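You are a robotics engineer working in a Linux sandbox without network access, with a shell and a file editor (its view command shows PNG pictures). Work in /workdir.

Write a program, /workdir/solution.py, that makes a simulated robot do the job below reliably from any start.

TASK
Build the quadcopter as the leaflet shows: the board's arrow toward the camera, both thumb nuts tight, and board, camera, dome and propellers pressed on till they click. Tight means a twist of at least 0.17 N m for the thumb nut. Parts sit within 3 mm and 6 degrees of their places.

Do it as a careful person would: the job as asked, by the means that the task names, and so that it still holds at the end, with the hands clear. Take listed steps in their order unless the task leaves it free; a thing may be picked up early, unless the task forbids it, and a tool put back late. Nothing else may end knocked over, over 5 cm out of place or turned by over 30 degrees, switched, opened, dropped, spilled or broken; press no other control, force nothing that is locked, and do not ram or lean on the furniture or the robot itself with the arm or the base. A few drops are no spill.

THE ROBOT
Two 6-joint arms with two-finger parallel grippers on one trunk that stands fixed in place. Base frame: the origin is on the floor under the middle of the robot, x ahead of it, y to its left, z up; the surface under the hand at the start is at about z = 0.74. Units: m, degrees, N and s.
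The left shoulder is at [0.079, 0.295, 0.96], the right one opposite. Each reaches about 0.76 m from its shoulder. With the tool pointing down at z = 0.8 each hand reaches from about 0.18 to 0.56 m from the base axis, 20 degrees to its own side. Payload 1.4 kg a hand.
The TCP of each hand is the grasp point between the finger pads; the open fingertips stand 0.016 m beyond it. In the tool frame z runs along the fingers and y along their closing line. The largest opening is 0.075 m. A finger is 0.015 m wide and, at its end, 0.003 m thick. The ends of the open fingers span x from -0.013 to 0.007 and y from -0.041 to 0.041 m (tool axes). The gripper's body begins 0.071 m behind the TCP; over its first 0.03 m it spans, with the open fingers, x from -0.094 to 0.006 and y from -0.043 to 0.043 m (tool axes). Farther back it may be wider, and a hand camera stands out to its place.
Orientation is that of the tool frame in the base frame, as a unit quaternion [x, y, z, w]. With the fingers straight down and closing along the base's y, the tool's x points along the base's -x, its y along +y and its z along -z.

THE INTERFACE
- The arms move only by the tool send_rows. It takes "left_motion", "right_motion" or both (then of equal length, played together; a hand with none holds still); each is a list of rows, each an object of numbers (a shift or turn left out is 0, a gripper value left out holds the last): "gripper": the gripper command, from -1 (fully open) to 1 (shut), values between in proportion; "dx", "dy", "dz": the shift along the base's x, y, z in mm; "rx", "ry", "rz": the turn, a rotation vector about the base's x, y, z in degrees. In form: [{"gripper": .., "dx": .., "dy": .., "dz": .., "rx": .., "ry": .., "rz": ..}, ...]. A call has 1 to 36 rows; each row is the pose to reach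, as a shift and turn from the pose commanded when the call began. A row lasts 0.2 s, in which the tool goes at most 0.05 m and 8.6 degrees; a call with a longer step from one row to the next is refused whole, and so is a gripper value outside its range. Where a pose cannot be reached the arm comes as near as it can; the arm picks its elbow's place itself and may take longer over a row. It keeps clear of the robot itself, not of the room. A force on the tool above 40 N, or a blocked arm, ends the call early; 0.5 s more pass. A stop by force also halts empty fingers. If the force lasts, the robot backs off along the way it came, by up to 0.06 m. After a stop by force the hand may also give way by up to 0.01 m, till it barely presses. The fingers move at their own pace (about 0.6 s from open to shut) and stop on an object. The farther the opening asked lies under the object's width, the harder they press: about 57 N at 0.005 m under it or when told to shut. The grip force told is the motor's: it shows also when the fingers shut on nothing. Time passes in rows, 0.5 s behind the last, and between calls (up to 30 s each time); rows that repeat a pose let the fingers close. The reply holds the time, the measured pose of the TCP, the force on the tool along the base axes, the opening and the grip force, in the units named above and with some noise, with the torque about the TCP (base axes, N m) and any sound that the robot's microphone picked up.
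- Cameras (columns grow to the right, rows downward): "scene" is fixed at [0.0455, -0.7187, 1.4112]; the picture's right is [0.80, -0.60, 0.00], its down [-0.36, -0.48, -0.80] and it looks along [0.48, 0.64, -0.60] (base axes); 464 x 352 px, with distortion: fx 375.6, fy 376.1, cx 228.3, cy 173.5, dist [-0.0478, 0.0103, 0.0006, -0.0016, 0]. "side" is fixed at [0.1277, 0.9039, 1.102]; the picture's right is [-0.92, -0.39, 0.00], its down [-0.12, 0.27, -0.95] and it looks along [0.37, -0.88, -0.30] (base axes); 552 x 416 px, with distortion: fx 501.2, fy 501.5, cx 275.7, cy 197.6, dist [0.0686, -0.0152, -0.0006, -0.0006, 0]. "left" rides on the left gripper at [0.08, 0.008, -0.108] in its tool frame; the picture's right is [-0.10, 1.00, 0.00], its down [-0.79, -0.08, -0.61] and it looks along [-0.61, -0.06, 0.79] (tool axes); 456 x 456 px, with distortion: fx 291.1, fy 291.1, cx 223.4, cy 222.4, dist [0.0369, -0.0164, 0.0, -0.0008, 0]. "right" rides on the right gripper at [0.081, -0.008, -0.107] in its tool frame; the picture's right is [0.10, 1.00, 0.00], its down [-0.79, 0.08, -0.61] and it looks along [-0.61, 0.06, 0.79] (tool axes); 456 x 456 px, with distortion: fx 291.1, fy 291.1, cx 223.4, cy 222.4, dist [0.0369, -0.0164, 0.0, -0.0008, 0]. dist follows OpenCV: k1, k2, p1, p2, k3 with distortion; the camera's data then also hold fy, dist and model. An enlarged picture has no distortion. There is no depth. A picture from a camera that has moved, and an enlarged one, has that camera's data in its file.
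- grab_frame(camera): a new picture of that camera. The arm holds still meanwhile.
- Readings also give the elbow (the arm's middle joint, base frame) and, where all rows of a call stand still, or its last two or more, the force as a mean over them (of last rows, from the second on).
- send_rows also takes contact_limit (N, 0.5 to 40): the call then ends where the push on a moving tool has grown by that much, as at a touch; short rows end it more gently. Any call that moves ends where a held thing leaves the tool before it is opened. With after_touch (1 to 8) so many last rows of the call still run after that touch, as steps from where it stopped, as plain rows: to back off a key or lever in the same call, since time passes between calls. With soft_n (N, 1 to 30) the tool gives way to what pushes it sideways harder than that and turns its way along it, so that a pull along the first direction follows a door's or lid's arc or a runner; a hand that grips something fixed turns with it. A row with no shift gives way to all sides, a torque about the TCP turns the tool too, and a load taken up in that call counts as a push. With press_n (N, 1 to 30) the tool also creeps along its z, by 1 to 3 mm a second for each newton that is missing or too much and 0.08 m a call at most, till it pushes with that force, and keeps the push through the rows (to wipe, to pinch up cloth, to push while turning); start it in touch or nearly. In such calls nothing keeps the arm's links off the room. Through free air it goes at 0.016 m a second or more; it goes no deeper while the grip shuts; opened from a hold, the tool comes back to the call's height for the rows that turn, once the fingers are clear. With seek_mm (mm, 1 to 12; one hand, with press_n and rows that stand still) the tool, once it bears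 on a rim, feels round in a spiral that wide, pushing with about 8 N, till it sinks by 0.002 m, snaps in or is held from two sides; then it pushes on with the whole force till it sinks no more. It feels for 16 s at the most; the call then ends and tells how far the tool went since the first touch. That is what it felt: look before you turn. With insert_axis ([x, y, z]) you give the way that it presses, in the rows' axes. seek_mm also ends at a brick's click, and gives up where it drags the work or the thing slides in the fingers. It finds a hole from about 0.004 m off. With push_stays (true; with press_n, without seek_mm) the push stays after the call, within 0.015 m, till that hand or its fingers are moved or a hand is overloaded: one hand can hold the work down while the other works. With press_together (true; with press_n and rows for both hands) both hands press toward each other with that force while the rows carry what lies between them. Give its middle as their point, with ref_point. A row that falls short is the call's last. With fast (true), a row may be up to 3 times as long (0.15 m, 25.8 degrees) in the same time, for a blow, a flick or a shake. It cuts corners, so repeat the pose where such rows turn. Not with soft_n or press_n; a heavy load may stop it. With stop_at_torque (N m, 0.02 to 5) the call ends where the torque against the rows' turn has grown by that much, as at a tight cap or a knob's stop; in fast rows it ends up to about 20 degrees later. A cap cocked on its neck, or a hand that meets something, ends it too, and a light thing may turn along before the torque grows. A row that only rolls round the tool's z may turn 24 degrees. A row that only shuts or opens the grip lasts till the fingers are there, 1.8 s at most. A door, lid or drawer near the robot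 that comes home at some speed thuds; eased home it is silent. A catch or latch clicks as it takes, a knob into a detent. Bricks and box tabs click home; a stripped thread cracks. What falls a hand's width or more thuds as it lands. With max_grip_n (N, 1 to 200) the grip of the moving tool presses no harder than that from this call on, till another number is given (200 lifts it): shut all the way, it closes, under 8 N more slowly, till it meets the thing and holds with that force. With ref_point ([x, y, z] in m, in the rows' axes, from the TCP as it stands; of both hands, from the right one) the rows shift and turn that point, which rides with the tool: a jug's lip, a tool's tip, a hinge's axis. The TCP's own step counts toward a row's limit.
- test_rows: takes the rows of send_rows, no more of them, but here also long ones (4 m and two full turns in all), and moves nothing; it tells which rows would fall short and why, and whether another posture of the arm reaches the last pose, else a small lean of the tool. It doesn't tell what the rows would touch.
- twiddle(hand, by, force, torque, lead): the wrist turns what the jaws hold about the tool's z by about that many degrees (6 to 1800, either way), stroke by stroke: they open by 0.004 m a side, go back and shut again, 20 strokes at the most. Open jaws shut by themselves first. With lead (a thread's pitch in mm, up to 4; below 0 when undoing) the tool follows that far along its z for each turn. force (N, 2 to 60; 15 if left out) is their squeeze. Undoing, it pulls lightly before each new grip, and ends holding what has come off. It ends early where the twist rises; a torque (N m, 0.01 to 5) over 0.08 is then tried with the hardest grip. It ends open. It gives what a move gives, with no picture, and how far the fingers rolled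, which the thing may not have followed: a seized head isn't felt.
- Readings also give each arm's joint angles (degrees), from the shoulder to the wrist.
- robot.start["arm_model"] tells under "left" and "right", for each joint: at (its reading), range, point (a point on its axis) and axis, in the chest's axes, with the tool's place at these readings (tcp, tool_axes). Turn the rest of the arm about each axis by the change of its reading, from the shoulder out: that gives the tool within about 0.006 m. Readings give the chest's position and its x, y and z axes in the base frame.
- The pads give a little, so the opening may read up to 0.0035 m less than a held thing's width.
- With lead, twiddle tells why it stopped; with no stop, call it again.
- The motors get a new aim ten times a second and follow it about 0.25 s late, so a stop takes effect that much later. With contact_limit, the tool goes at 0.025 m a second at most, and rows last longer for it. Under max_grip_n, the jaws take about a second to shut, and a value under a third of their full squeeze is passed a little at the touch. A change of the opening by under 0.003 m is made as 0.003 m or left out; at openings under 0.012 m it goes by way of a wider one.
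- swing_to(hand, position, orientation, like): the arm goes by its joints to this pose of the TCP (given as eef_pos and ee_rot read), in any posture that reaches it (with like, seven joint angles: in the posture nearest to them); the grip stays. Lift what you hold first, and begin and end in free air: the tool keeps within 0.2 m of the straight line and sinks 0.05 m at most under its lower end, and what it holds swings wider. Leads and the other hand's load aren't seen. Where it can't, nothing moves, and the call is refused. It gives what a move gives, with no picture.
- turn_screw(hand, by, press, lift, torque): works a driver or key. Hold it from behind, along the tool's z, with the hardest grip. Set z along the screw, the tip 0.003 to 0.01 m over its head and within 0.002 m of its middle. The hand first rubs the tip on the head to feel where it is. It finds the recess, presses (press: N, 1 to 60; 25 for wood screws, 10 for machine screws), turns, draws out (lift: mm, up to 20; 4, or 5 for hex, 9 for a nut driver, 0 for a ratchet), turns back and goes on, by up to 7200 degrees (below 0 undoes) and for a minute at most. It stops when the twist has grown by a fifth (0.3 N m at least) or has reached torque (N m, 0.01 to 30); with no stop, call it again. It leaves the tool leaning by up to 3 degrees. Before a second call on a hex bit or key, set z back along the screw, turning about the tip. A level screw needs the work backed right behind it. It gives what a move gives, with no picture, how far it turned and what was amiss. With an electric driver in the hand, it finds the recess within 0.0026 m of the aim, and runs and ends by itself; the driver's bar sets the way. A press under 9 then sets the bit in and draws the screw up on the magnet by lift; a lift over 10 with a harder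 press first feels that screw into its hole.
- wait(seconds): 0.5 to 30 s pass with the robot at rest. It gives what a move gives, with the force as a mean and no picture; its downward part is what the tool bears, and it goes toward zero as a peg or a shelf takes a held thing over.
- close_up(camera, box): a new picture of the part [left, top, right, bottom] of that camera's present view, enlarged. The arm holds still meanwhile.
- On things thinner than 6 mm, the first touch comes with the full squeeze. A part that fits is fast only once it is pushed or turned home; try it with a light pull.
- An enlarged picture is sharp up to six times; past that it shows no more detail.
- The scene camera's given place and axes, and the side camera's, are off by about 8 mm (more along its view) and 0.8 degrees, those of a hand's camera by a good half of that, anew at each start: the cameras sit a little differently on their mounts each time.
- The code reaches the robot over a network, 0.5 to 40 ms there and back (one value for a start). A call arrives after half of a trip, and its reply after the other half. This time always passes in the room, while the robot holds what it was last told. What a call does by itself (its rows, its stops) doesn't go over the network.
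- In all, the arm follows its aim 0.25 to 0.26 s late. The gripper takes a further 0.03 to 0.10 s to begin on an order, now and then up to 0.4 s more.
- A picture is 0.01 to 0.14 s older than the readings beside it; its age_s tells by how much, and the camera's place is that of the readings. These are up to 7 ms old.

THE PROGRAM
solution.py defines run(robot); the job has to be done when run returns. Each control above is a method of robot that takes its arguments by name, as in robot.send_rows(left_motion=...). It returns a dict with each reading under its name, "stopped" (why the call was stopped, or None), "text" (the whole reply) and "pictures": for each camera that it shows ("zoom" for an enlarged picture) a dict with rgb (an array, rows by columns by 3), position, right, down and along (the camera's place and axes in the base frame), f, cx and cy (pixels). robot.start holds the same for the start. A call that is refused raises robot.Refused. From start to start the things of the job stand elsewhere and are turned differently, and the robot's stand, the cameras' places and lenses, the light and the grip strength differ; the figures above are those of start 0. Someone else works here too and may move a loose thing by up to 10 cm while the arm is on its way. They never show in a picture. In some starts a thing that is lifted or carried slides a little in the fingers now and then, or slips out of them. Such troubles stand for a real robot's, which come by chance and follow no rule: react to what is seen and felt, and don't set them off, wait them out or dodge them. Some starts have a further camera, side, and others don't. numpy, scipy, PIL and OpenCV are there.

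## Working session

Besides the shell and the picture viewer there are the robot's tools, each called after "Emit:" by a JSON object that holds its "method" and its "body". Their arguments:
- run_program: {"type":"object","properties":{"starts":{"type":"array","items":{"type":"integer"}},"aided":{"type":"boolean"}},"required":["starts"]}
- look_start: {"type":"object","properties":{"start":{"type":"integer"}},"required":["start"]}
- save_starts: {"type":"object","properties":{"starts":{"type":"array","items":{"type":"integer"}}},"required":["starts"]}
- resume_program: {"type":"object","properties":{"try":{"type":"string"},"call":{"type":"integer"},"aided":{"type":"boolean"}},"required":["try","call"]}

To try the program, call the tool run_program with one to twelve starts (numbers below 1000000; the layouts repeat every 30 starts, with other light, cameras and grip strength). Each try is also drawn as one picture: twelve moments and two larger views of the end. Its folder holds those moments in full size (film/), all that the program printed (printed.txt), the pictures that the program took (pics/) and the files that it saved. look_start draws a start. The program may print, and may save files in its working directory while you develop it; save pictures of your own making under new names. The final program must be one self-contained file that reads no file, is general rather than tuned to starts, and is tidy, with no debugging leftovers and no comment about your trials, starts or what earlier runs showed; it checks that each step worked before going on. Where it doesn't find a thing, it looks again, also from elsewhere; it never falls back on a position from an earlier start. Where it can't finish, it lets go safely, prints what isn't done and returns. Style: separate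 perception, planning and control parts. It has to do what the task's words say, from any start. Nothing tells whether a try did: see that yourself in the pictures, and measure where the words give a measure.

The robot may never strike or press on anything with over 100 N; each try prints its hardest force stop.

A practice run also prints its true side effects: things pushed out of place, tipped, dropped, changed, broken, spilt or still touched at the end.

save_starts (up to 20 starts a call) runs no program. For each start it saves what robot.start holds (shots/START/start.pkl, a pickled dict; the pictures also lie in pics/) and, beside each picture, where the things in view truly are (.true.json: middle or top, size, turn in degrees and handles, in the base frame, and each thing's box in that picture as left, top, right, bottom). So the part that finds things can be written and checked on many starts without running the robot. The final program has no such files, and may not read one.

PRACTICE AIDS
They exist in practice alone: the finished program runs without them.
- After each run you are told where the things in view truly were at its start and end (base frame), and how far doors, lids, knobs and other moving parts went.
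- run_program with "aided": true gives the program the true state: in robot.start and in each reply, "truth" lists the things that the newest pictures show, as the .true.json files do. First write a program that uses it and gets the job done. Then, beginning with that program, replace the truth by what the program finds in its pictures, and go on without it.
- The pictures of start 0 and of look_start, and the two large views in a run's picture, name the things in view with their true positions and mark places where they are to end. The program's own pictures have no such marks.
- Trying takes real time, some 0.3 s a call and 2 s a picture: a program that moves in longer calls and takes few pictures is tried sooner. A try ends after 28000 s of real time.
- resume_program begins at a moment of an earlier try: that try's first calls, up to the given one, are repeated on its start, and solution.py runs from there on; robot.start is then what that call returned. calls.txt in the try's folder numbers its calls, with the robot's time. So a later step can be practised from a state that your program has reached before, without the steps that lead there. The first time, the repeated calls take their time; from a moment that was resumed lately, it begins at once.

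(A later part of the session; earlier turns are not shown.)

```bash
cd /workdir && cat src/g_scene.py
```

```text
# ======================================================================================
# Perception: finding and following the parts
# ======================================================================================

HUES = ('red', 'orange', 'yellow', 'green', 'teal', 'blue', 'purple')
# What gives a part away: the pixels' class, their middle on the part and their radius (mm), and their least area (cm²).
TELLTALES = {'grey hub': ('dark', (0, 0, 10), 65, 45), 'black plate': ('dark', (0, 0, 8), 45, 25),
             'teal battery': ('teal', (0, 0, 25), 40, 7), 'red arm': ('red', (-20, 0, 18), 55, 6),
             'white arm': ('dark', (0, 0, 33), 16, 0.4), 'yellow guard': ('yellow', (16, 0, 10), 55, 3),
             'blue prop': ('blue', (0, 0, 7), 50, 2.5), 'orange prop': ('orange', (0, 0, 7), 50, 2.5),
             'green board': ('green', (0, 0, 10), 22, 2.5), 'red camera': ('red', (0, 0, 18), 15, 1.3),
             'purple nut': ('purple', (0, 0, 18), 14, 1), 'white dome': ('faint', (0, 0, 8), 26, 0.8)}
WHITE_BODY = ('faint', (-25, 0, 15), 50, 1.5)
# The map of the table: its cells' size and their middles, with rows along x and columns along y.
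CELL = 4 * MM
GRID = np.stack(np.meshgrid(np.arange(0.1, 0.86, CELL), np.arange(-0.76, 0.76, CELL), [TABLE], indexing='ij'),
                axis=-1)[:, :, 0].astype(np.float32)
# The share of a model's edges that must show in a picture: to find a part, to follow one, and to do so with more signs.
FOUND, FOLLOWED, FAINT = 0.62, 0.5, 0.38
# The parts whose outline is much the same after a quarter turn.
SQUARISH = ('hub', 'board', 'camera')
# The parts that have no play on the hub once they are fastened.
FIRM = ('camera', 'board', 'nut', 'dome')


def white_of(rgb):
    """The table top's colour, from a picture that is mostly of the table."""
    pixels = rgb[:300:3, ::3].reshape(-1, 3).astype(float)
    brightness = pixels.sum(axis=1)
    return np.median(pixels[brightness > np.percentile(brightness, 75)], axis=0)


def colour_masks(view):
    """Which pixels have each of the kit's hues, are dark, or look like the table: with faint edges, or plain."""
    features = view.smooth(0.8)
    chroma = np.linalg.norm(features[..., 1:], axis=2) / (features[..., 0] + 0.08)
    hues = unit((np.array([COLOURS[hue] for hue in HUES]) @ TO_FEATURE.T)[:, 1:])
    nearest = np.argmax(features[..., 1:] @ hues.T, axis=2)
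    masks = {hue: (nearest == k) & (chroma > 0.55) for k, hue in enumerate(HUES)}
    masks['dark'] = (chroma <= 0.55) & (features[..., 0] < 0.5)
    masks['table'] = (chroma < 0.16) & (features[..., 0] > 0.55)
    steepness = np.hypot(*(cv2.Sobel(view.smooth(1.2)[..., 0], cv2.CV_32F, a, 1 - a) / 8 for a in (0, 1)))
    masks['faint'] = (steepness > 0.014) & (cv2.erode(masks['table'].astype(np.uint8), np.ones((3, 3))) > 0)
    masks['plain'] = masks['table'] & (cv2.dilate((steepness > 0.018).astype(np.uint8), disc(4)) == 0)
    return masks


def disc(radius):
    return cv2.getStructuringElement(cv2.MORPH_ELLIPSE, (2 * radius + 1,) * 2)


def silhouette(view, bodies, grow=0):
    mask = np.zeros(view.size[::-1], np.uint8)
    for model, T in bodies:
        pixels = np.clip(view.pixels(apply(T, model.corners)), -5000, 5000).round().astype(np.int32)
        for hull in model.hulls(pixels):
            cv2.fillConvexPoly(mask, cv2.convexHull(hull), 1)
    return cv2.dilate(mask, disc(grow)) > 0


def frame_of(view, model, T):
    """The corners of the pixel box round a model."""
    pixels = view.pixels(apply(T, model.corners))
    return pixels.min(axis=0), pixels.max(axis=0)


def colour_match(view, model, T, others):
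    """The share of a model's visible surface that has about the colour it should have, and the share in view."""
    low, high = frame_of(view, model, T)
    xs, ys = (np.linspace(a, b, 28) for a, b in zip(low, high))
    pixels = np.stack(np.meshgrid(xs, ys), axis=-1).reshape(-1, 2)
    own = np.isfinite(model.cast(T, view.rays(pixels))[0])
    pixels = pixels[own & view.holds(pixels)]
    _, body, expected, _ = cast_all([(model, T), *others], view.rays(pixels))
    if np.sum(body == 0) < 5:
        return 0.0, 0.0
    column, row = pixels[body == 0].round().astype(int).T
    found, expected = view.smooth(0.8)[row, column], expected[body == 0]
    tints = [f[:, 1:] / (f[:, :1] + 0.15) for f in (found, expected)]
    alike = np.linalg.norm(tints[0] - tints[1], axis=1) < 0.25 + 0.5 * np.linalg.norm(tints[1], axis=1)
    ratio = (found[:, 0] + 0.1) / (expected[:, 0] + 0.1)
    return float(np.mean(alike & (ratio > 0.5) & (ratio < 1.9))), float(len(found) / own.sum())


def convincing(view, model, others, fit, second):
    """Whether a fit shows its model: by its edges alone, or else by its colours and a second fit that agrees."""
    return fit.score > FOLLOWED or (fit.score > FAINT and length((second.T - fit.T)[:3, 3]) < 1.5 * MM
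                                    and colour_match(view, model, fit.T, others)[0] > 0.5)


def from_above(view, camera, masks, height):
    """Masks of a view laid on the map, as if all that they show were at one height over the table."""
    seen = apply(inv(camera), GRID + (0, 0, height))
    pixels = np.where((np.linalg.norm(seen, axis=2) < 0.62)[..., None], view.pixels(seen), -9).astype(np.float32)
    return cv2.remap(np.dstack(masks).astype(np.float32), pixels, None, cv2.INTER_LINEAR)


class Scene:
    """Keeps track of the kit's parts through the pictures of the hand cameras."""

    def __init__(self, hands):
        self.hands = hands
        self.parts = [Part(kind, colour) for kind, colour, count in KIT for _ in range(count)]
        self.hub, self.belief = self.parts[0], Belief(hands, self.parts)
        self.glimpses, self.hints, self.bare = [], {str(part): [] for part in self.parts}, None

    def those(self, state=None, kind=None, colour=None):
        return [part for part in self.parts if state in (None, part.state) and kind in (None, part.kind)
                and colour in (None, part.colour)]

    def whole(self, part):
        """The model of a part with all that is mounted on it."""
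        return part.model.joined([(p.model, inv(part.T) @ p.T) for p in self.parts if p.rides_on(part)])

    def calibrate(self, hand):
        """Finds the table's colour in a hand's camera, and where that camera truly sits, from the fingers in it."""
        picture = hand.picture()
        hand.white = white_of(picture['rgb'])
        views = [View(picture, hand.white), View(hand.picture([88, 130, 368, 410]), hand.white)]
        fingers, told, carry = gripper_model(hand.opening), inv(hand.told_mount), adjoint(hand.told_mount)
        T = shift_into_place(views[0], fingers, told, [], 36).T
        fit = refine(views, fingers, T, carry @ spread(4, 0.3) @ carry.T, (), (12, 12, 6, 3), told)
        log('calibrate', hand.name, fit.score, twist_of(told @ inv(fit.T)) / U, hand.white)
        if fit.score > FOUND:
            hand.mount = inv(fit.T)
        return fit.score > FOUND

    def _around(self, hand, view, without=(), riders=False):
        """The gripper and the parts that may show in a view, as models with their poses in the camera."""
        bodies, to_camera = [(gripper_model(hand.opening), inv(hand.mount))], inv(hand.T @ hand.mount)
        bodies += [(gripper_model(other.opening), to_camera @ other.T) for other in self.hands
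                   if other is not hand and length(other.T[:3, 3] - hand.T[:3, 3]) < 0.3]
        for part in self.parts:
            left_out = any(part is other or (riders and part.rides_on(other)) for other in without)
            if part.state != 'unseen' and not left_out and not (part.rides_on(self.hub) and self.hub.state == 'unseen'):
                T = to_camera @ part.T
                low, high = frame_of(view, part.model, T)
                if T[2, 3] > 0.02 and np.all(high > 0) and np.all(low < view.size):
                    bodies.append((part.model, T))
        return bodies

    def _view(self, hand):
        hand.view = View(hand.picture(), hand.white)
        self.belief.note_move(hand)
        return hand.view

    def _zoom(self, hand, model, T, least=0.1):
        """An enlarged view, at least that many metres wide, of a model that is at T in a hand's camera."""
        low, high = (np.clip(corner, 0, hand.view.size) for corner in frame_of(hand.view, model, T))
        side = int(np.clip(max(*(high - low) + 24, least * hand.view.f / T[2, 3]), 76, hand.view.size.min()))
        left, top = np.clip((low + high - side) / 2, 0, hand.view.size - side).astype(int).tolist()
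        view = View(hand.picture([left, top, left + side, top + side]), hand.white)
        self.belief.note_move(hand)
        return view

    def look(self, hand):
        """Takes a picture, follows the loose parts in it, and searches it for those that are missing."""
        view = self._view(hand)
        eye = (hand.T @ hand.mount)[:3, 3]
        loose = sorted(self.those('loose'), key=lambda part: length(part.T[:3, 3] - eye))
        if not any([self._follow(hand, view, part) for part in loose]) and len(loose) > len(self.those('loose')) + 1:
            # When nothing is where it should be, the picture was taken while the arm still swayed.
            for part in loose:
                part.state = 'loose'
            return
        masks = colour_masks(view)
        for kind, colour, _ in KIT:
            for part in self.those('unseen', kind, colour):
                spots = self._seeds(hand, TELLTALES[str(part)], masks, self._around(hand, view))
                if not any(self._try(hand, view, part, spot) for spot in spots):
                    break
            if not self.those('unseen', kind, colour):
                self.hints[f'{colour} {kind}'].clear()
        if self.bare is None:
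            self.glimpses.append((hand, hand.angles, masks['plain']))
        show(self, hand, view, 'look')

    def inspect(self, hand, part):
        """Looks closely at a loose or mounted part; true if it is about where it was thought to be."""
        view = self._zoom(hand, self.whole(part), self.belief.expect(hand, part)[0])
        found = self._follow(hand, view, part)
        if found:
            self._check_heading(hand, view, part)
        show(self, hand, view, 'inspect')
        return found

    def _check_heading(self, hand, view, part):
        """Tests a loose, squarish part at its other quarter turns in an enlarged view, and keeps the best."""
        if part.kind in SQUARISH and part.state == 'loose':
            T, others = self.belief.expect(hand, part)[0], self._around(hand, view, [part], riders=True)
            scores = [refine([view], self.whole(part), T @ place(yaw=yaw), spread(1, 2), others, (8, 5, 3)).score
                      for yaw in (0, 90, 180, 270)]
            log('heading', part, np.array(scores))
            if max(scores) > scores[0] + 0.04:
                part.local = part.local @ place(yaw=90 * np.argmax(scores))

    def _follow(self, hand, view, part):
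        """Fits a part near its expected place, and tells whether it is there; None if too little of that is in view.

        A part that is clearly not there counts as unseen again.
        """
        model, (T, covariance) = self.whole(part), self.belief.expect(hand, part)
        low, high = frame_of(view, model, T)
        if T[2, 3] < 0.02 or length(T[:3, 3]) > 0.6 or np.any(high < 0) or np.any(low > view.size):
            return None
        others, scale = self._around(hand, view, [part], riders=True), view.f / T[2, 3]
        share = colour_match(view, model, T, others)[1]
        if share < 0.2 and len(Outline(view, model, T, others)) < 100:
            return None
        reach = 3 * math.sqrt(np.linalg.eigvalsh(covariance[:3, :3])[-1]) * scale
        start = shift_into_place(view, model, T, others, reach).T if reach > 7 else T
        fit = moved = refine([view], model, start, 2 * covariance, others, (8, 5, 3), T)
        log('follow', hand.name, part, share, reach, fit.score, fit.count, self.belief.surprise(hand, part, fit), twist_of(inv(T) @ fit.T) / U)
        if fit.count < 10:
            return None
        if fit.score < FOUND or self.belief.surprise(hand, part, fit) > 25:
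            yaws = (-14, -7, 0, 7, 14) if part.period else (0,)
            start = max((shift_into_place(view, model, T @ place(yaw=yaw), others, reach + 12 * MM * scale)
                         for yaw in yaws), key=lambda trial: trial.score).T
            wider = covariance + spread((10, 10, 0.3), (0.3, 0.3, 10))
            moved = refine([view], model, start, wider, others, (10, 6, 3), T)
            log('moved?', moved.score, twist_of(inv(T) @ moved.T) / U)
            least = max(FOUND, fit.score + (0.05 if fit.score < FOUND else -0.03))
            if (share > 0.4 or moved.count > 150) and moved.score > least:
                self.belief.doubt(part.root, 10, 10)
                fit = moved
        if convincing(view, model, others, fit, moved) and self.belief.surprise(hand, part, fit) < 40:
            self.belief.update(hand, part, fit)
            return True
        if part.state == 'loose' and share > 0.6 and length(T[:3, 3]) < 0.45:
            log('LOST', part)
            part.state = 'unseen'
        return False

    @staticmethod
    def _seeds(hand, telltale, masks, known):
        """Places on the table where pixels that no known body explains suggest a part, the likeliest first."""
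        view, (name, point, radius, least) = hand.view, telltale
        unexplained = ~silhouette(view, known, 5 if name == 'faint' else 3)
        layers = from_above(view, hand.T @ hand.mount, [masks[name] & unexplained, masks['table'] & unexplained,
                                                        unexplained], point[2] * MM)
        sigma = 0.6 * radius * MM / CELL
        area = cv2.GaussianBlur(layers[..., 0], (0, 0), sigma) * 2 * math.pi * (100 * sigma * CELL) ** 2
        round_about = cv2.blur(layers, (int(2 * (radius + 25) * MM / CELL),) * 2)
        peaks = ((area == cv2.dilate(area, np.ones((int(sigma) * 2 + 1,) * 2))) & (area > least)
                 & (round_about[..., 1] > 0.25 * round_about[..., 2]))
        return GRID[peaks][np.argsort(-area[peaks])] + (0, 0, point[2] * MM)

    def _try(self, hand, view, part, spot):
        """Tests whether a missing part stands at a spot, at any yaw, and confirms that in an enlarged picture."""
        others, camera, model = self._around(hand, view), hand.T @ hand.mount, self.whole(part)
        _, point, radius, _ = TELLTALES[str(part)]
        reach = (0.35 * radius + 9) * MM * view.f / apply(inv(camera), spot)[2]
        starts = (inv(camera) @ place(*spot, yaw) @ pose(None, -np.array(point) * MM)
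                  for yaw in np.arange(0, part.period or 1, 15))
        trials = [shift_into_place(view, model, T, others[:1], reach) for T in starts]
        if max(trial.score for trial in trials) < 0.28:
            return False
        last, fits = part.local, []
        for T in (trial.T for trial in sorted(trials, key=lambda trial: -trial.score * trial.count)[:3]):
            part.local = place(*(camera @ T)[:2, 3], TABLE, yaw_of(camera @ T))
            self.belief.forget(part, 15, 10)
            prior, covariance = self.belief.expect(hand, part)
            fit = refine([view], model, T, covariance, others, (10, 6, 3), prior)
            fits.append((fit, part.local, prior, covariance))
        fit, part.local, prior, covariance = max(fits, key=lambda entry: entry[0].score)
        colour, share = colour_match(view, model, fit.T, others)
        log('try', hand.name, part, (camera @ fit.T)[:3, 3] * 100, yaw_of(camera @ fit.T), max(t.score for t in trials), fit.score, fit.count, colour, share)
        if fit.score > 0.66 and fit.count > 15 and colour > 0.4:
            self.hints[str(part)].append((fit.score * min(fit.count, 100), part.middle))
        if fit.score > 0.56 and colour > 0.4 and share > (0.8 if part.colour == 'white' else 0.55):
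            zoom = self._zoom(hand, model, fit.T)
            fit = refine([zoom], model, fit.T, covariance, others, (12, 8, 5, 3), prior)
            log('confirm', part, fit.score, fit.count, colour_match(zoom, model, fit.T, others), self.belief.surprise(hand, part, fit))
            show(self, hand, zoom, 'confirm', [(model, fit.T)])
            if fit.score > (0.55 if part.kind == 'dome' else FOUND) and self.belief.surprise(hand, part, fit) < 25:
                part.state, part.sought = 'loose', False
                self.belief.update(hand, part, fit)
                self._check_heading(hand, zoom, part)
                return True
        part.local = last
        return False

    def _guesses(self, hand, part):
        """Poses in a hand's camera for a part that was lost: in each lie, on the table or on other things."""
        camera, masks = hand.T @ hand.mount, colour_masks(hand.view)
        for telltale in [TELLTALES[str(part)]] + [WHITE_BODY] * (str(part) == 'white arm'):
            unlike = [other for other in self.parts if telltale[0] in HUES and other.colour != part.colour]
            spots = self._seeds(hand, telltale, masks, self._around(hand, hand.view, unlike))
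            nearest = sorted(spots, key=lambda spot: length(spot - part.middle))[:3]
            for spot, lie, height in itertools.product(nearest, part.lies, (0, 0.022, 0.044)):
                point, ray = apply(lie, np.array(telltale[1]) * MM), spot - camera[:3, 3]
                at = spot + ray * (TABLE + height + point[2] - spot[2]) / ray[2]
                for yaw in range(0, 360 if abs(lie[2, 2]) < 0.5 else part.period or 1, 15):
                    yield inv(camera) @ place(*at, yaw) @ pose(None, -point) @ lie

    def find_askew(self, hand, part):
        """Searches a hand's last view for a lost part that may have fallen over, or onto other things."""
        view, model, others = hand.view, part.model, self._around(hand, hand.view)
        trials = [shift_into_place(view, model, T, others[:1], 0.03 * view.f / T[2, 3])
                  for T in self._guesses(hand, part) if T[2, 3] > 0.05]
        fits = [refine([view], model, trial.T, spread(8, 15), others, (10, 6, 4, 3))
                for trial in sorted(trials, key=lambda trial: -trial.score * trial.count ** 0.5)[:14]]
        fits = [fit for fit in fits if fit.score > FOUND and fit.count > 20
                and min(colour_match(view, model, fit.T, others)) > 0.55]
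        log('askew?', part, len(trials), [round(fit.score, 2) for fit in fits])
        if fits:
            best = sorted(fits, key=lambda fit: -fit.score)[:5]
            zoom = self._zoom(hand, model, best[0].T)
            fit = max((refine([zoom], model, fit.T, spread(8, 10), others, (16, 12, 8, 5, 3)) for fit in best),
                      key=lambda fit: fit.score * min(fit.count, 60))
            T = hand.T @ hand.mount @ fit.T
            log('askew', part, fit.score, fit.count, T[:3, 3] * 100, tilt_of(T), (apply(T, model.corners)[:, 2].min() - TABLE) / MM)
            show(self, hand, zoom, 'askew', [(model, fit.T)])
            if fit.score > 0.66 and fit.count > 40 and -8 * MM < apply(T, model.corners)[:, 2].min() - TABLE < 0.06:
                part.lie_at(T)
                part.sought = False
                self.belief.forget(part, 4, 4)

    def hint(self, part, visited):
        """The likeliest spot, away from those visited, at which a part like this seemed to show; or None."""
        taken = visited + [other.middle for other in self.those(None, part.kind) if other.state != 'unseen']
        hints = [hint for hint in self.hints[str(part)] if all(length((hint[1] - at)[:2]) > 0.035 for at in taken)]
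        return max(hints, key=lambda hint: hint[0], default=(0, None))[1]

    def inspect_held(self, hand):
        """Fits the held part in the fingers; false if it should show there and does not."""
        part = hand.held
        model, T, taken = self.whole(part), inv(hand.mount) @ part.local, inv(hand.mount) @ hand.taken
        view = hand.zoom = self._zoom(hand, model, T, 0.12)
        others = self._around(hand, view, [part], riders=True)
        fit = max((refine([view], model, T, spread((1, 1, 0.3), (1, 1, 3)), others, reaches, taken)
                   for reaches in ((4, 3), (12, 8, 5, 3))), key=lambda f: f.score)
        free = refine([view], model, fit.T, spread(4, 6), others, (12, 8, 5, 3))
        if free.score < FOUND:
            start = shift_into_place(view, model, T, others, 10 * MM * view.f / T[2, 3]).T
            free = max(free, refine([view], model, start, spread(6, 10), others, (24, 16, 10, 5, 3), T),
                       key=lambda f: f.score)
        log('held', part, fit.score, fit.count, twist_of(inv(taken) @ fit.T) / U, 'free', free.score, twist_of(inv(taken) @ free.T) / U)
        if free.score > max(FOLLOWED, fit.score + 0.06):
            fit, hand.taken = free, hand.mount @ free.T
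        there = convincing(view, model, others, fit, free)
        if there:
            part.local = hand.mount @ fit.T
        show(self, hand, view, 'held')
        return there or fit.count < 10

    def inspect_target(self, hand, part):
        """Follows what the held part is to go on, in the same picture or else in its own; false if it is missed."""
        found = self._follow(hand, hand.zoom, part)
        show(self, hand, hand.zoom, 'held')
        if not found:
            self.look(hand)
            found = part.root.state != 'unseen' and self.inspect(hand, part.root) is not False
        return found

    def inspect_arms(self, hand):
        """Measures how the arms stand against the hub and what is firm on it; false if one of them does not show."""
        hub, firm = self.hub, [part for part in self.those('mounted') if part.kind in FIRM]
        core = hub.model.joined([(part.model, part.local) for part in firm])
        self.belief.doubt(hub, 1, 2)
        view = self._zoom(hand, core, self.belief.expect(hand, hub)[0])
        others = self._around(hand, view, [hub, *firm])
        fit = refine([view], core, *self.belief.expect(hand, hub), others, (12, 8, 5, 3))
        log('CORE', hand.name, fit.score, fit.count, twist_of(inv(self.belief.expect(hand, hub)[0]) @ fit.T) / U)
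        show(self, hand, view, 'core')
        if fit.score < FAINT or self.belief.surprise(hand, hub, fit) > 40:
            return False
        self.belief.update(hand, hub, fit)
        for arm in self.those('mounted', 'arm'):
            self.belief.forget(arm, 3, 2)
        return all([self.inspect(hand, arm) for arm in self.those('mounted', 'arm')])

    def misfit(self, hand, part, seat):
        """How a mounted part lies off its seat, as a twist; None if it can't be made out."""
        T = self.belief.expect(hand, part)[0]
        view = self._zoom(hand, part.model, T, 0.12)
        self._follow(hand, view, self.hub)
        T, others = self.belief.expect(hand, part)[0], self._around(hand, view, [part])
        fit = refine([view], part.model, T, spread((0.7, 0.7, 3), (3, 3, 5)), others, (16, 10, 5, 3))
        off = twist_of(inv(self.belief.expect(hand, part.parent)[0] @ seat) @ fit.T)
        log('misfit', part, fit.score, fit.count, off / U)
        show(self, hand, view, 'seat')
        return off if fit.score > FOLLOWED else None

    def map_table(self):
        """Finds the cells of the map with plain table top or a part in them, and with nothing else above."""
        votes, own = np.zeros((3, *GRID.shape[:2])), np.zeros(GRID.shape[:2], np.uint8)
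        for hand, angles, plain in self.glimpses:
            camera = hand.gauge.truly(angles)[0] @ hand.mount
            bodies = [(part.model, inv(camera) @ part.T) for part in self.those('loose')]
            bodies = [(gripper_model(WIDE), inv(hand.mount))] + [(model, T) for model, T in bodies if T[2, 3] > 0.1]
            vote = np.where(plain, 1, -1) * ~silhouette(hand.view, bodies, 9)
            votes += [from_above(hand.view, camera, [vote], height) for height in (0, 0.02, 0.04)]
        for part in self.those('loose'):
            cells = np.rint((apply(part.T, part.model.corners) - GRID[0, 0])[:, 1::-1] / CELL).astype(np.int32)
            cv2.fillConvexPoly(own, cv2.convexHull(cells), 1)
        bare = (votes[0] > 0.3) & np.all(votes > -0.3, axis=0) | cv2.dilate(own, disc(5)) & (votes[0] > -0.3) | own
        _, labels, stats, _ = cv2.connectedComponentsWithStats(1 - cv2.morphologyEx(bare, cv2.MORPH_CLOSE, disc(2)))
        bare = ((labels == 0) | (stats[labels, cv2.CC_STAT_AREA] < 60)).astype(np.uint8)
        _, labels, stats, _ = cv2.connectedComponentsWithStats(cv2.morphologyEx(bare, cv2.MORPH_OPEN, disc(6)))
        self.bare = labels == 1 + np.argmax(stats[1:, cv2.CC_STAT_AREA])
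```

```bash
cd /workdir && sed -n 1,330p src/h_plan.py
```

```text
# ======================================================================================
# Planning: grips, room for the gripper, and places on the table
# ======================================================================================

# How high over its seat a part first meets its fit, and how high it rests until it is fastened (mm).
FITS = {'camera': (4.5, 1.5), 'board': (4.5, 1.3), 'arm': (11, 0), 'plate': (18.3, 0.5), 'nut': (14.3, 6),
        'guard': (19.5, 0), 'prop': (8, 1.5), 'battery': (13, 0), 'dome': (7, 1.5)}
CLICKING = ('camera', 'board', 'prop', 'dome')


class Seat:
    """A place that the leaflet shows for a part: a pose on the hub, or on the part in another seat."""

    def __init__(self, base, kind, colour, x=0.0, y=0.0, z=0.0, yaw=0.0):
        self.base, self.kind, self.colour = base, kind, colour
        self.local = place(yaw=yaw) @ place(x * MM, y * MM, z * MM)
        self.entry, self.rest = np.array(FITS[kind]) * MM
        self.part, self.done = None, False

    def __str__(self):
        return f'{self.colour} {self.kind}'

    @property
    def parent(self):
        return self.base.part if isinstance(self.base, Seat) else self.base

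    @property
    def T(self):
        return self.parent.T @ self.local

    @property
    def aside(self):
        """How far its part is believed to stand off it, along its y."""
        return (inv(self.local) @ self.part.local)[1, 3]

    def poses(self):
        """All poses of a part that fill this seat."""
        return [self.T @ place(yaw=yaw) for yaw in range(0, 360, PERIODS.get(self.kind, 360) or 30)]

    def turn_like(self, goal):
        """Of the poses that fill this seat, settles on the one that is turned most like a goal."""
        self.local = inv(self.parent.T) @ min(self.poses(), key=lambda T: abs(wrap(yaw_of(inv(T) @ goal))))

    def is_filled(self, off):
        """Whether a part that lies off this seat by a twist is in it, fastened or not."""
        turned = abs(off[5]) if PERIODS.get(self.kind, 360) and self.kind != 'prop' else 0
        return (length(off[:2]) < 2.5 * MM and off[2] < 2 * MM + (0 if self.done else self.rest)
                and max(length(off[3:5]), turned) < 5 * DEG)


def leaflet(hub):
    """The seats, step by step. The hub's camera is toward its -y, and the board's arrow toward the board's -y."""
    arms = {yaw: Seat(hub, 'arm', colour, REACH, yaw=yaw) for yaw, colour in ARM_COLOURS.items()}
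    plate = Seat(hub, 'plate', 'black', 0, 0, BEAM)
    return [[Seat(hub, 'camera', 'red', 0, SOCKET_AT, DECK)], [Seat(hub, 'board', 'green', 0, 0, DECK)],
            list(arms.values()),
            [plate],
            [Seat(hub, 'nut', 'purple', side * STUD, 0, PLATE) for side in (-1, 1)],
            [Seat(arm, 'guard', 'yellow', 0, 0, BEAM) for arm in arms.values()],
            [Seat(arm, 'prop', PROP_COLOURS[yaw], 0, 0, MOTOR) for yaw, arm in arms.items()],
            [Seat(plate, 'battery', 'teal', 0, 0, PLATE - BEAM)], [Seat(hub, 'dome', 'white', 0, MAST_AT, MAST)]]


ANY = tuple(range(0, 360, 15))
TILTS = (-10, 0, 8, 16, 24, 32, 40, 48)
# Where a part may be pinched: the middle and the fingertips' height (mm), the width (mm), the headings, and a cost.
HOLDS = {
    'hub': [((0, MAST_AT, 30), 11.8, ANY, 0)],
    'camera': [((0, 0, 8), 22, (90, 270), 0), ((0, -5.5, 6), 29, (0, 180), 3)],
    'board': [((0, 0, 6.2), 36, (0, 90, 180, 270), 0)],
    'arm': [((-52, 0, 13), 16, (0, 180), 0), ((0, 0, 26.5), 27.9, ANY, 0.5)],
    'plate': [((0, 0, 7), 44.2, (90, 270), 0)],
    'nut': [((0, 0, 9), 24.6, ANY, 0)],
    'guard': [((0, 0, 2.5), 39.2, ANY, 0), ((0, 0, 6.5), 39.2, ANY, 1.5)],
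    'prop': [((0, 0, 3), 15, ANY, 0), ((0, 0, 9.8), 15, ANY, 3)],
    'battery': [((0, 0, 15), 36.7, (90, 270), 0)],
    'dome': [((0, 0, 2.5), 34.1, ANY, 0)],
}
# Where a part that lies on its side may also be pinched between its top and its bottom: the middle and the width (mm).
HOLDS_ACROSS = {'arm': [((-40, 0, 12.2), 24.4)], 'battery': [((-13, 0, 15), 30), ((13, 0, 15), 30)],
                'camera': [((0, 0, 12), 24)], 'nut': [((0, 0, 10.5), 21)], 'prop': [((0, 0, 8), 16)],
                'dome': [((0, 0, 8), 16)], 'board': [((0, 0, 6), 12)]}
# The turns of the tool (degrees) with which a part may be set down on an edge, to drop onto its base when let go.
SLANTS = [(0, pitch, 0) for pitch in (0, -6, 6, -12, 12, -20, 20, -30, 30)] + [(-35, 0, 0), (35, 0, 0)]
PINCH = np.array([1, 0, 10]) * MM
FINGERTIP = np.array([(6.8, 0, 15), (5.1, 0, 16), (-3.3, 0, 16), (-5.4, 0, 15)]) * MM
# The room left beside each finger when taking a part, and when letting it go.
TAKE_GAP, LEAVE_GAP = 6 * MM, 4 * MM
NUT_OPENING = 0.036


def gripper_points():
    """Points along the edges of the shut gripper and of its camera, and how each moves with the opening."""
    camera, rails = box(74, 103, -20, 20, -137, -105, 'black'), box(-94, 7, -52, 52, -71, -58, 'black')
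    model = Model([Solid(solid.rings, solid.colour) for solid in gripper_solids(0) + [camera, rails]])
    points, slides = [], []
    for a, b in model.edges[:, :2]:
        solid = np.searchsorted(model.first_corner, a, side='right') - 1
        hull, ends = model.hulls(model.corners)[solid], model.corners[[a, b]]
        finger, count = abs(hull[:, 1].mean()) > 0.5 * MM and np.ptp(hull[:, 1]) < 30 * MM, length(ends[1] - ends[0])
        points.append(np.linspace(*ends, int(count / (4 * MM if ends[0, 2] > -30 * MM else 10 * MM)) + 2))
        slides.append(np.full(len(points[-1]), np.sign(hull[:, 1].mean()) / 2 if finger else 0.0))
    points, slides = np.vstack(points), np.concatenate(slides)
    keep = np.unique(np.c_[np.rint(points / (2 * MM)), slides], axis=0, return_index=True)[1]
    return points[keep], np.outer(slides[keep], (0, 1, 0))


GRIPPER_POINTS, GRIPPER_SLIDES = gripper_points()


def gripper_cloud(tools, openings):
    """The gripper's points at each of many tool poses."""
    points = GRIPPER_POINTS + GRIPPER_SLIDES * np.reshape(openings, (-1, 1, 1))
    return points @ tools[:, :3, :3].transpose(0, 2, 1) + tools[:, None, :3, 3]


def holding_down(hand):
    """The pose on the hub at which a hand's shut fingertips hold it down, leaning out of the other hand's way."""
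    spot = np.array([-22 * hand.side, MAST_AT, DECK]) * MM
    return pose(rz(90 - 10 * hand.side) @ rx(-47 * hand.side) @ DOWN, spot) @ place(z=-16 * MM)


class Relief:
    """The heights of some bodies on a grid: what is met by anything that comes straight down."""

    def __init__(self, bodies, corner, size, cell, floor):
        self.corner, self.cell = np.array(corner[:2]), cell
        self.heights = np.full([int(s / cell) for s in size], floor, np.float32)
        hulls = [hull for model, T in bodies for hull in model.hulls(apply(T, model.corners))]
        for hull in sorted(hulls, key=lambda h: h[:, 2].max()):
            cells = np.rint((hull[:, :2] - self.corner)[:, ::-1] / cell * 16).astype(np.int32)
            cv2.fillConvexPoly(self.heights, cv2.convexHull(cells), float(hull[:, 2].max()), shift=4)

    @classmethod
    def of_table(cls, bodies):
        return cls(bodies, GRID[0, 0], np.array(GRID.shape[:2]) * CELL + 1e-6, CELL / 2, TABLE - 3 * MM)

    def grown(self, by):
        wider = copy.copy(self)
        wider.heights = cv2.dilate(self.heights, disc(round(by / self.cell)))
        return wider

    def under(self, points):
        cells = np.rint((points[..., :2] - self.corner) / self.cell).astype(int)
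        return self.heights[tuple(np.clip(cells[..., k], 0, self.heights.shape[k] - 1) for k in (0, 1))]

    def clearance(self, clouds):
        return (clouds[..., 2] - self.under(clouds)).min(axis=-1)


def steepness(tools):
    """The whole degrees by which each tool points away from straight down."""
    return np.rint(np.degrees(np.arccos(np.clip(-tools[:, 2, 2], -1, 1))))


def upright_holds(kind):
    """Tool poses on a part that stands upright, with their widths and costs."""
    for (point, width, headings, cost), tilt in itertools.product(HOLDS[kind], TILTS):
        for heading in headings:
            R = aimed((0, 0, 0), heading, tilt)[:3, :3]
            offset = np.r_[(R @ PINCH)[:2], (FINGERTIP @ R[2]).min()]
            yield pose(R, np.array(point) * MM - offset), width * MM, cost + (tilt < 0)


def fallen_holds(kind):
    """Tool poses on a part from all round, with their widths and costs."""
    pinches = [(place(*np.add(point, (0, 0, up)) * MM, heading), width, cost)
               for point, width, headings, cost in HOLDS[kind] for heading in headings for up in (4, 8)]
    pinches += [(pose(rx(side), np.array(point) * MM), width, 0)
                for point, width in HOLDS_ACROSS.get(kind, ()) for side in (-90, 90)]
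    for (T, width, cost), pitch in itertools.product(pinches, range(0, 360, 10)):
        yield T @ pose(ry(pitch)) @ pose(None, -PINCH), width * MM, cost


class Grips:
    """Ways to hold a part: the tool's poses in its frame on taking it and on leaving it, the widths and the costs."""

    def __init__(self, model, picks, widths, costs, tools=None):
        self.model, self.picks, self.widths, self.costs = model, np.array(picks), np.array(widths), np.array(costs)
        self.tools = self.picks if tools is None else tools

    @classmethod
    def of_loose(cls, part, holds, lie, least_gap=3 * MM):
        """Those holds at which the open fingers come straight down past the part itself when it lies so."""
        lie, grips = pose(lie[:3, :3]), cls(part.model, *zip(*holds))
        grips = grips.only(steepness(lie @ grips.picks) < 55)
        grips.costs = grips.costs + steepness(lie @ grips.picks) / 12
        own = Relief([(part.model, lie)], (-0.12, -0.12), (0.24, 0.24), 0.5 * MM, -1.0).grown(1.5 * MM)
        return grips.only(np.all([own.clearance(gripper_cloud(lie @ grips.picks, grips.widths + 2 * gap)) > 1 * MM
                                  for gap in (least_gap, TAKE_GAP)], axis=0))

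    @classmethod
    def of_held(cls, part):
        return cls(part.model, [inv(part.local)], [part.parent.opening], [0.0])

    def only(self, keep):
        return Grips(self.model, self.picks[keep], self.widths[keep], self.costs[keep], self.tools[keep])

    def slanted(self, lie):
        """These grips at each slant that keeps the gripper over the table while it leaves the part to lie so."""
        lie, n = pose(lie[:3, :3]), len(self.picks)
        grips, floor = self.only(np.tile(np.arange(n), len(SLANTS))), apply(lie, self.model.corners)[:, 2].min()
        tools = lie @ grips.picks @ np.repeat([pose(turn(np.array(slant) * DEG)) for slant in SLANTS], n, axis=0)
        poses = tools @ np.linalg.inv(grips.picks)
        tools[:, 2, 3] += floor - (poses[:, 2, :3] @ self.model.corners.T).min(axis=1) - poses[:, 2, 3]
        grips.tools = inv(lie) @ tools
        grips.costs = grips.costs + np.repeat(np.linalg.norm(SLANTS, axis=1), n) / 3 + steepness(tools) / 24
        grips = grips.only(steepness(tools) < 65)
        clouds = gripper_cloud(lie @ grips.tools, grips.widths + 2 * LEAVE_GAP)
        return grips.only(clouds[..., 2].min(axis=1) > floor - 3 * MM)


class Room:
    """Rates tool poses by the arm's reach and by how near the gripper comes to things.

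    A move that is under way is judged more leniently than one that is being chosen.
    """

    def __init__(self, bodies, unknown, under_way=False):
        self.relief, self.unknown = Relief.of_table(bodies), unknown
        self.margins = [self.relief.grown(by * MM) for by in (2, 6, 10)]
        self.least_gap, self.least_margin = (-0.5 * MM, -2.5) if under_way else (2 * MM, 0)

    def costs(self, hand, tools, openings):
        """The cost of coming straight down to each pose; infinite where that can't be done."""
        tools, openings = tools.reshape(-1, 4, 4), np.broadcast_to(openings, tools.shape[:-2]).ravel()
        margin = np.minimum(hand.gauge.margin(tools), hand.gauge.margin(raised(tools, 0.07)))
        costs, within = np.full(len(tools), np.inf), np.nonzero(margin > self.least_margin)[0]
        clouds = gripper_cloud(tools[within], openings[within])
        tight = [relief.clearance(clouds) < self.least_gap for relief in self.margins]
        trunk = np.any((clouds[..., 0] < 0.15) & (np.abs(clouds[..., 1]) < 0.2), axis=1)
        unknown = np.mean(clouds[..., 2] < self.unknown.under(clouds), axis=1)
        roll = np.abs(hand.linkage.solve(tools[within])[:, 5])
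        costs[within] = np.where(tight[0] | trunk, np.inf, 2.5 * tight[1] + tight[2] + 8 * np.sqrt(unknown)
                                 + 0.15 * np.maximum(12 - margin[within], 0) + (roll / 110) ** 2)
        return costs


class Move:
    """Which hand takes which part with which grip, and the pose that it brings it to.

    A move with a seat mounts the part there; one with a stroke rakes it over the table by that shift of the hand.
    """

    def __init__(self, cost, hand, part, tool, width, goal, stroke=None):
        self.cost, self.hand, self.part, self.tool, self.width, self.goal = cost, hand, part, tool, width, goal
        self.seat, self.stroke = None, stroke


def footprint(part, lie):
    """Points that cover the outline of a part from above when it lies so."""
    own = Relief([(part.model, lie)], (-0.12, -0.12), (0.24, 0.24), 1 * MM, -1.0)
    return np.unique(np.rint((np.argwhere(own.heights > 0) * own.cell + own.corner) / (4 * MM)), axis=0) * 4 * MM


def hooks(part, toward):
    """Poses at which the shut fingertips stand behind an edge of a part, the spots that they catch, and a cost."""
    own, heading = Relief.of_table([(part.model, part.T)]), math.degrees(math.atan2(-toward[1], -toward[0]))
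    own.heights = np.maximum(own.heights, TABLE + 0.5 * MM)
    near, far, fingers = own.grown(2 * MM), own.grown(4 * MM), GRIPPER_POINTS[GRIPPER_POINTS[:, 2] > -40 * MM]
    steps, across = np.arange(-0.08, 0.08, 0.004), np.cross(toward, (0, 0, 1))
    shifts = np.array([pose(None, (x, y, 0)) for x in steps for y in steps])
    for roll, tilt in itertools.product((0, 90, -90), (24, 32, 40, 46, 52, 58)):
        tools = shifts @ aimed(part.middle, heading, tilt) @ place(yaw=roll)
        tools[:, 2, 3] += 1 * MM - far.clearance(fingers @ tools[0, :3, :3].T + tools[:, None, :3, 3])
        drawn = fingers @ tools[0, :3, :3].T + tools[:, None, :3, 3] + 0.018 * toward
        depths = -np.max([near.clearance(drawn + aside * MM * across) for aside in (-10, -5, 0, 5, 10)], axis=0)
        for k in np.nonzero(depths > 3 * MM)[0]:
            spot = drawn[k, np.argmax(near.under(drawn[k]) - drawn[k, :, 2])]
            yield tools[k], spot, tilt / 12 + 400 * max(8 * MM - depths[k], 0) + 100 * (drawn[k, :, 2].min() - TABLE)


def slide(part, spot, step):
    """The poses that a part takes on the table while a spot of it is drawn along, step by step."""
    T, local, corners = part.T, apply(inv(part.T), spot), part.model.corners[:, :2]
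    for count in itertools.count(1):
        lever = T[:2, :2] @ (local[:2] - corners.mean(axis=0))
        yaw = (lever[0] * step[1] - lever[1] * step[0]) / (corners.var(axis=0).sum() + lever @ lever)
        T = place(*(spot + count * step)[:2], TABLE, yaw_of(T) + yaw / DEG) @ place(*-local[:2])
        yield T


# The rough shape of the finished quadcopter.
FINISHED = Model([prism(circle(0, 0, 75), 0, 65, 'grey'),
                  *[prism(circle(REACH, 0, 60), 0, 57, 'grey').turned(yaw) for yaw in ARM_COLOURS]])


class Planner:
    """Chooses the moves that fill the seats, and those that make way for them; it shuns what has failed before."""

    def __init__(self, scene):
        self.scene, self.site, self.failures = scene, None, []
        self.grips = {kind: Grips.of_loose(part, upright_holds(kind), np.eye(4))
                      for kind, part in {part.kind: part for part in scene.parts}.items()}
        # Wherever the table is not known to be bare, a thing may stand on it.
        self.unknown = Relief([], GRID[0, 0], np.array(GRID.shape[:2]) * CELL + 1e-6, CELL, 0)
        self.unknown.heights[~scene.bare] = TABLE + 0.13

    def room(self, without, under_way=False, more=()):
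        """The room among all parts but one, and more bodies."""
        parts = [p for p in self.scene.parts if p.root.state == 'loose' and not (p is without or p.rides_on(without))]
        bodies = [(p.model, p.T) for p in parts] + list(more)
        return Room(bodies, self.unknown, under_way or without.state == 'held')

    def cut_off(self):
        """The loose parts that would be out of the hands' reach behind the finished quadcopter, the nearest first."""
        room, parts = Room([(FINISHED, self.site)], self.unknown), []
        for part in sorted(self.scene.those('loose'), key=lambda part: part.T[0, 3]):
            if part.T[0, 3] > self.site[0, 3] + 0.1 and part.kind != 'hub':
                if min(costs.min() for costs in self._takes(room, part)[1].values()) > 15:
                    parts.append(part)
        return parts

    def _takes(self, room, part, lie=None):
        """The grips that a part may be held with, to be seated or else to be left in a lie, and each hand's costs."""
        if part.state == 'held':
            grips = Grips.of_held(part) if lie is None else Grips.of_held(part).slanted(lie)
            return grips, {part.parent: grips.costs}
        grips = self.grips[part.kind]
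        if part.fallen and lie is not None:
            grips = Grips.of_loose(part, fallen_holds(part.kind), part.T, 5 * MM).slanted(lie)
        return grips, {hand: grips.costs + room.costs(hand, part.T @ grips.picks, grips.widths + 2 * TAKE_GAP)
                       + self._shunned(hand, part, grips.picks) for hand in self.scene.hands}

    def _shunned(self, hand, part, tools):
        """The cost of tool poses on a part for being like those with which a hand has failed there."""
        return sum(1.5 * (np.sum(tools[..., :3, :3] * failure.tool[:3, :3], axis=(-2, -1)) > 2.97)
                   for failure in self.failures if failure.part is part and failure.hand is hand)

    def direct(self, part, goals, steepest, watched=None):
```

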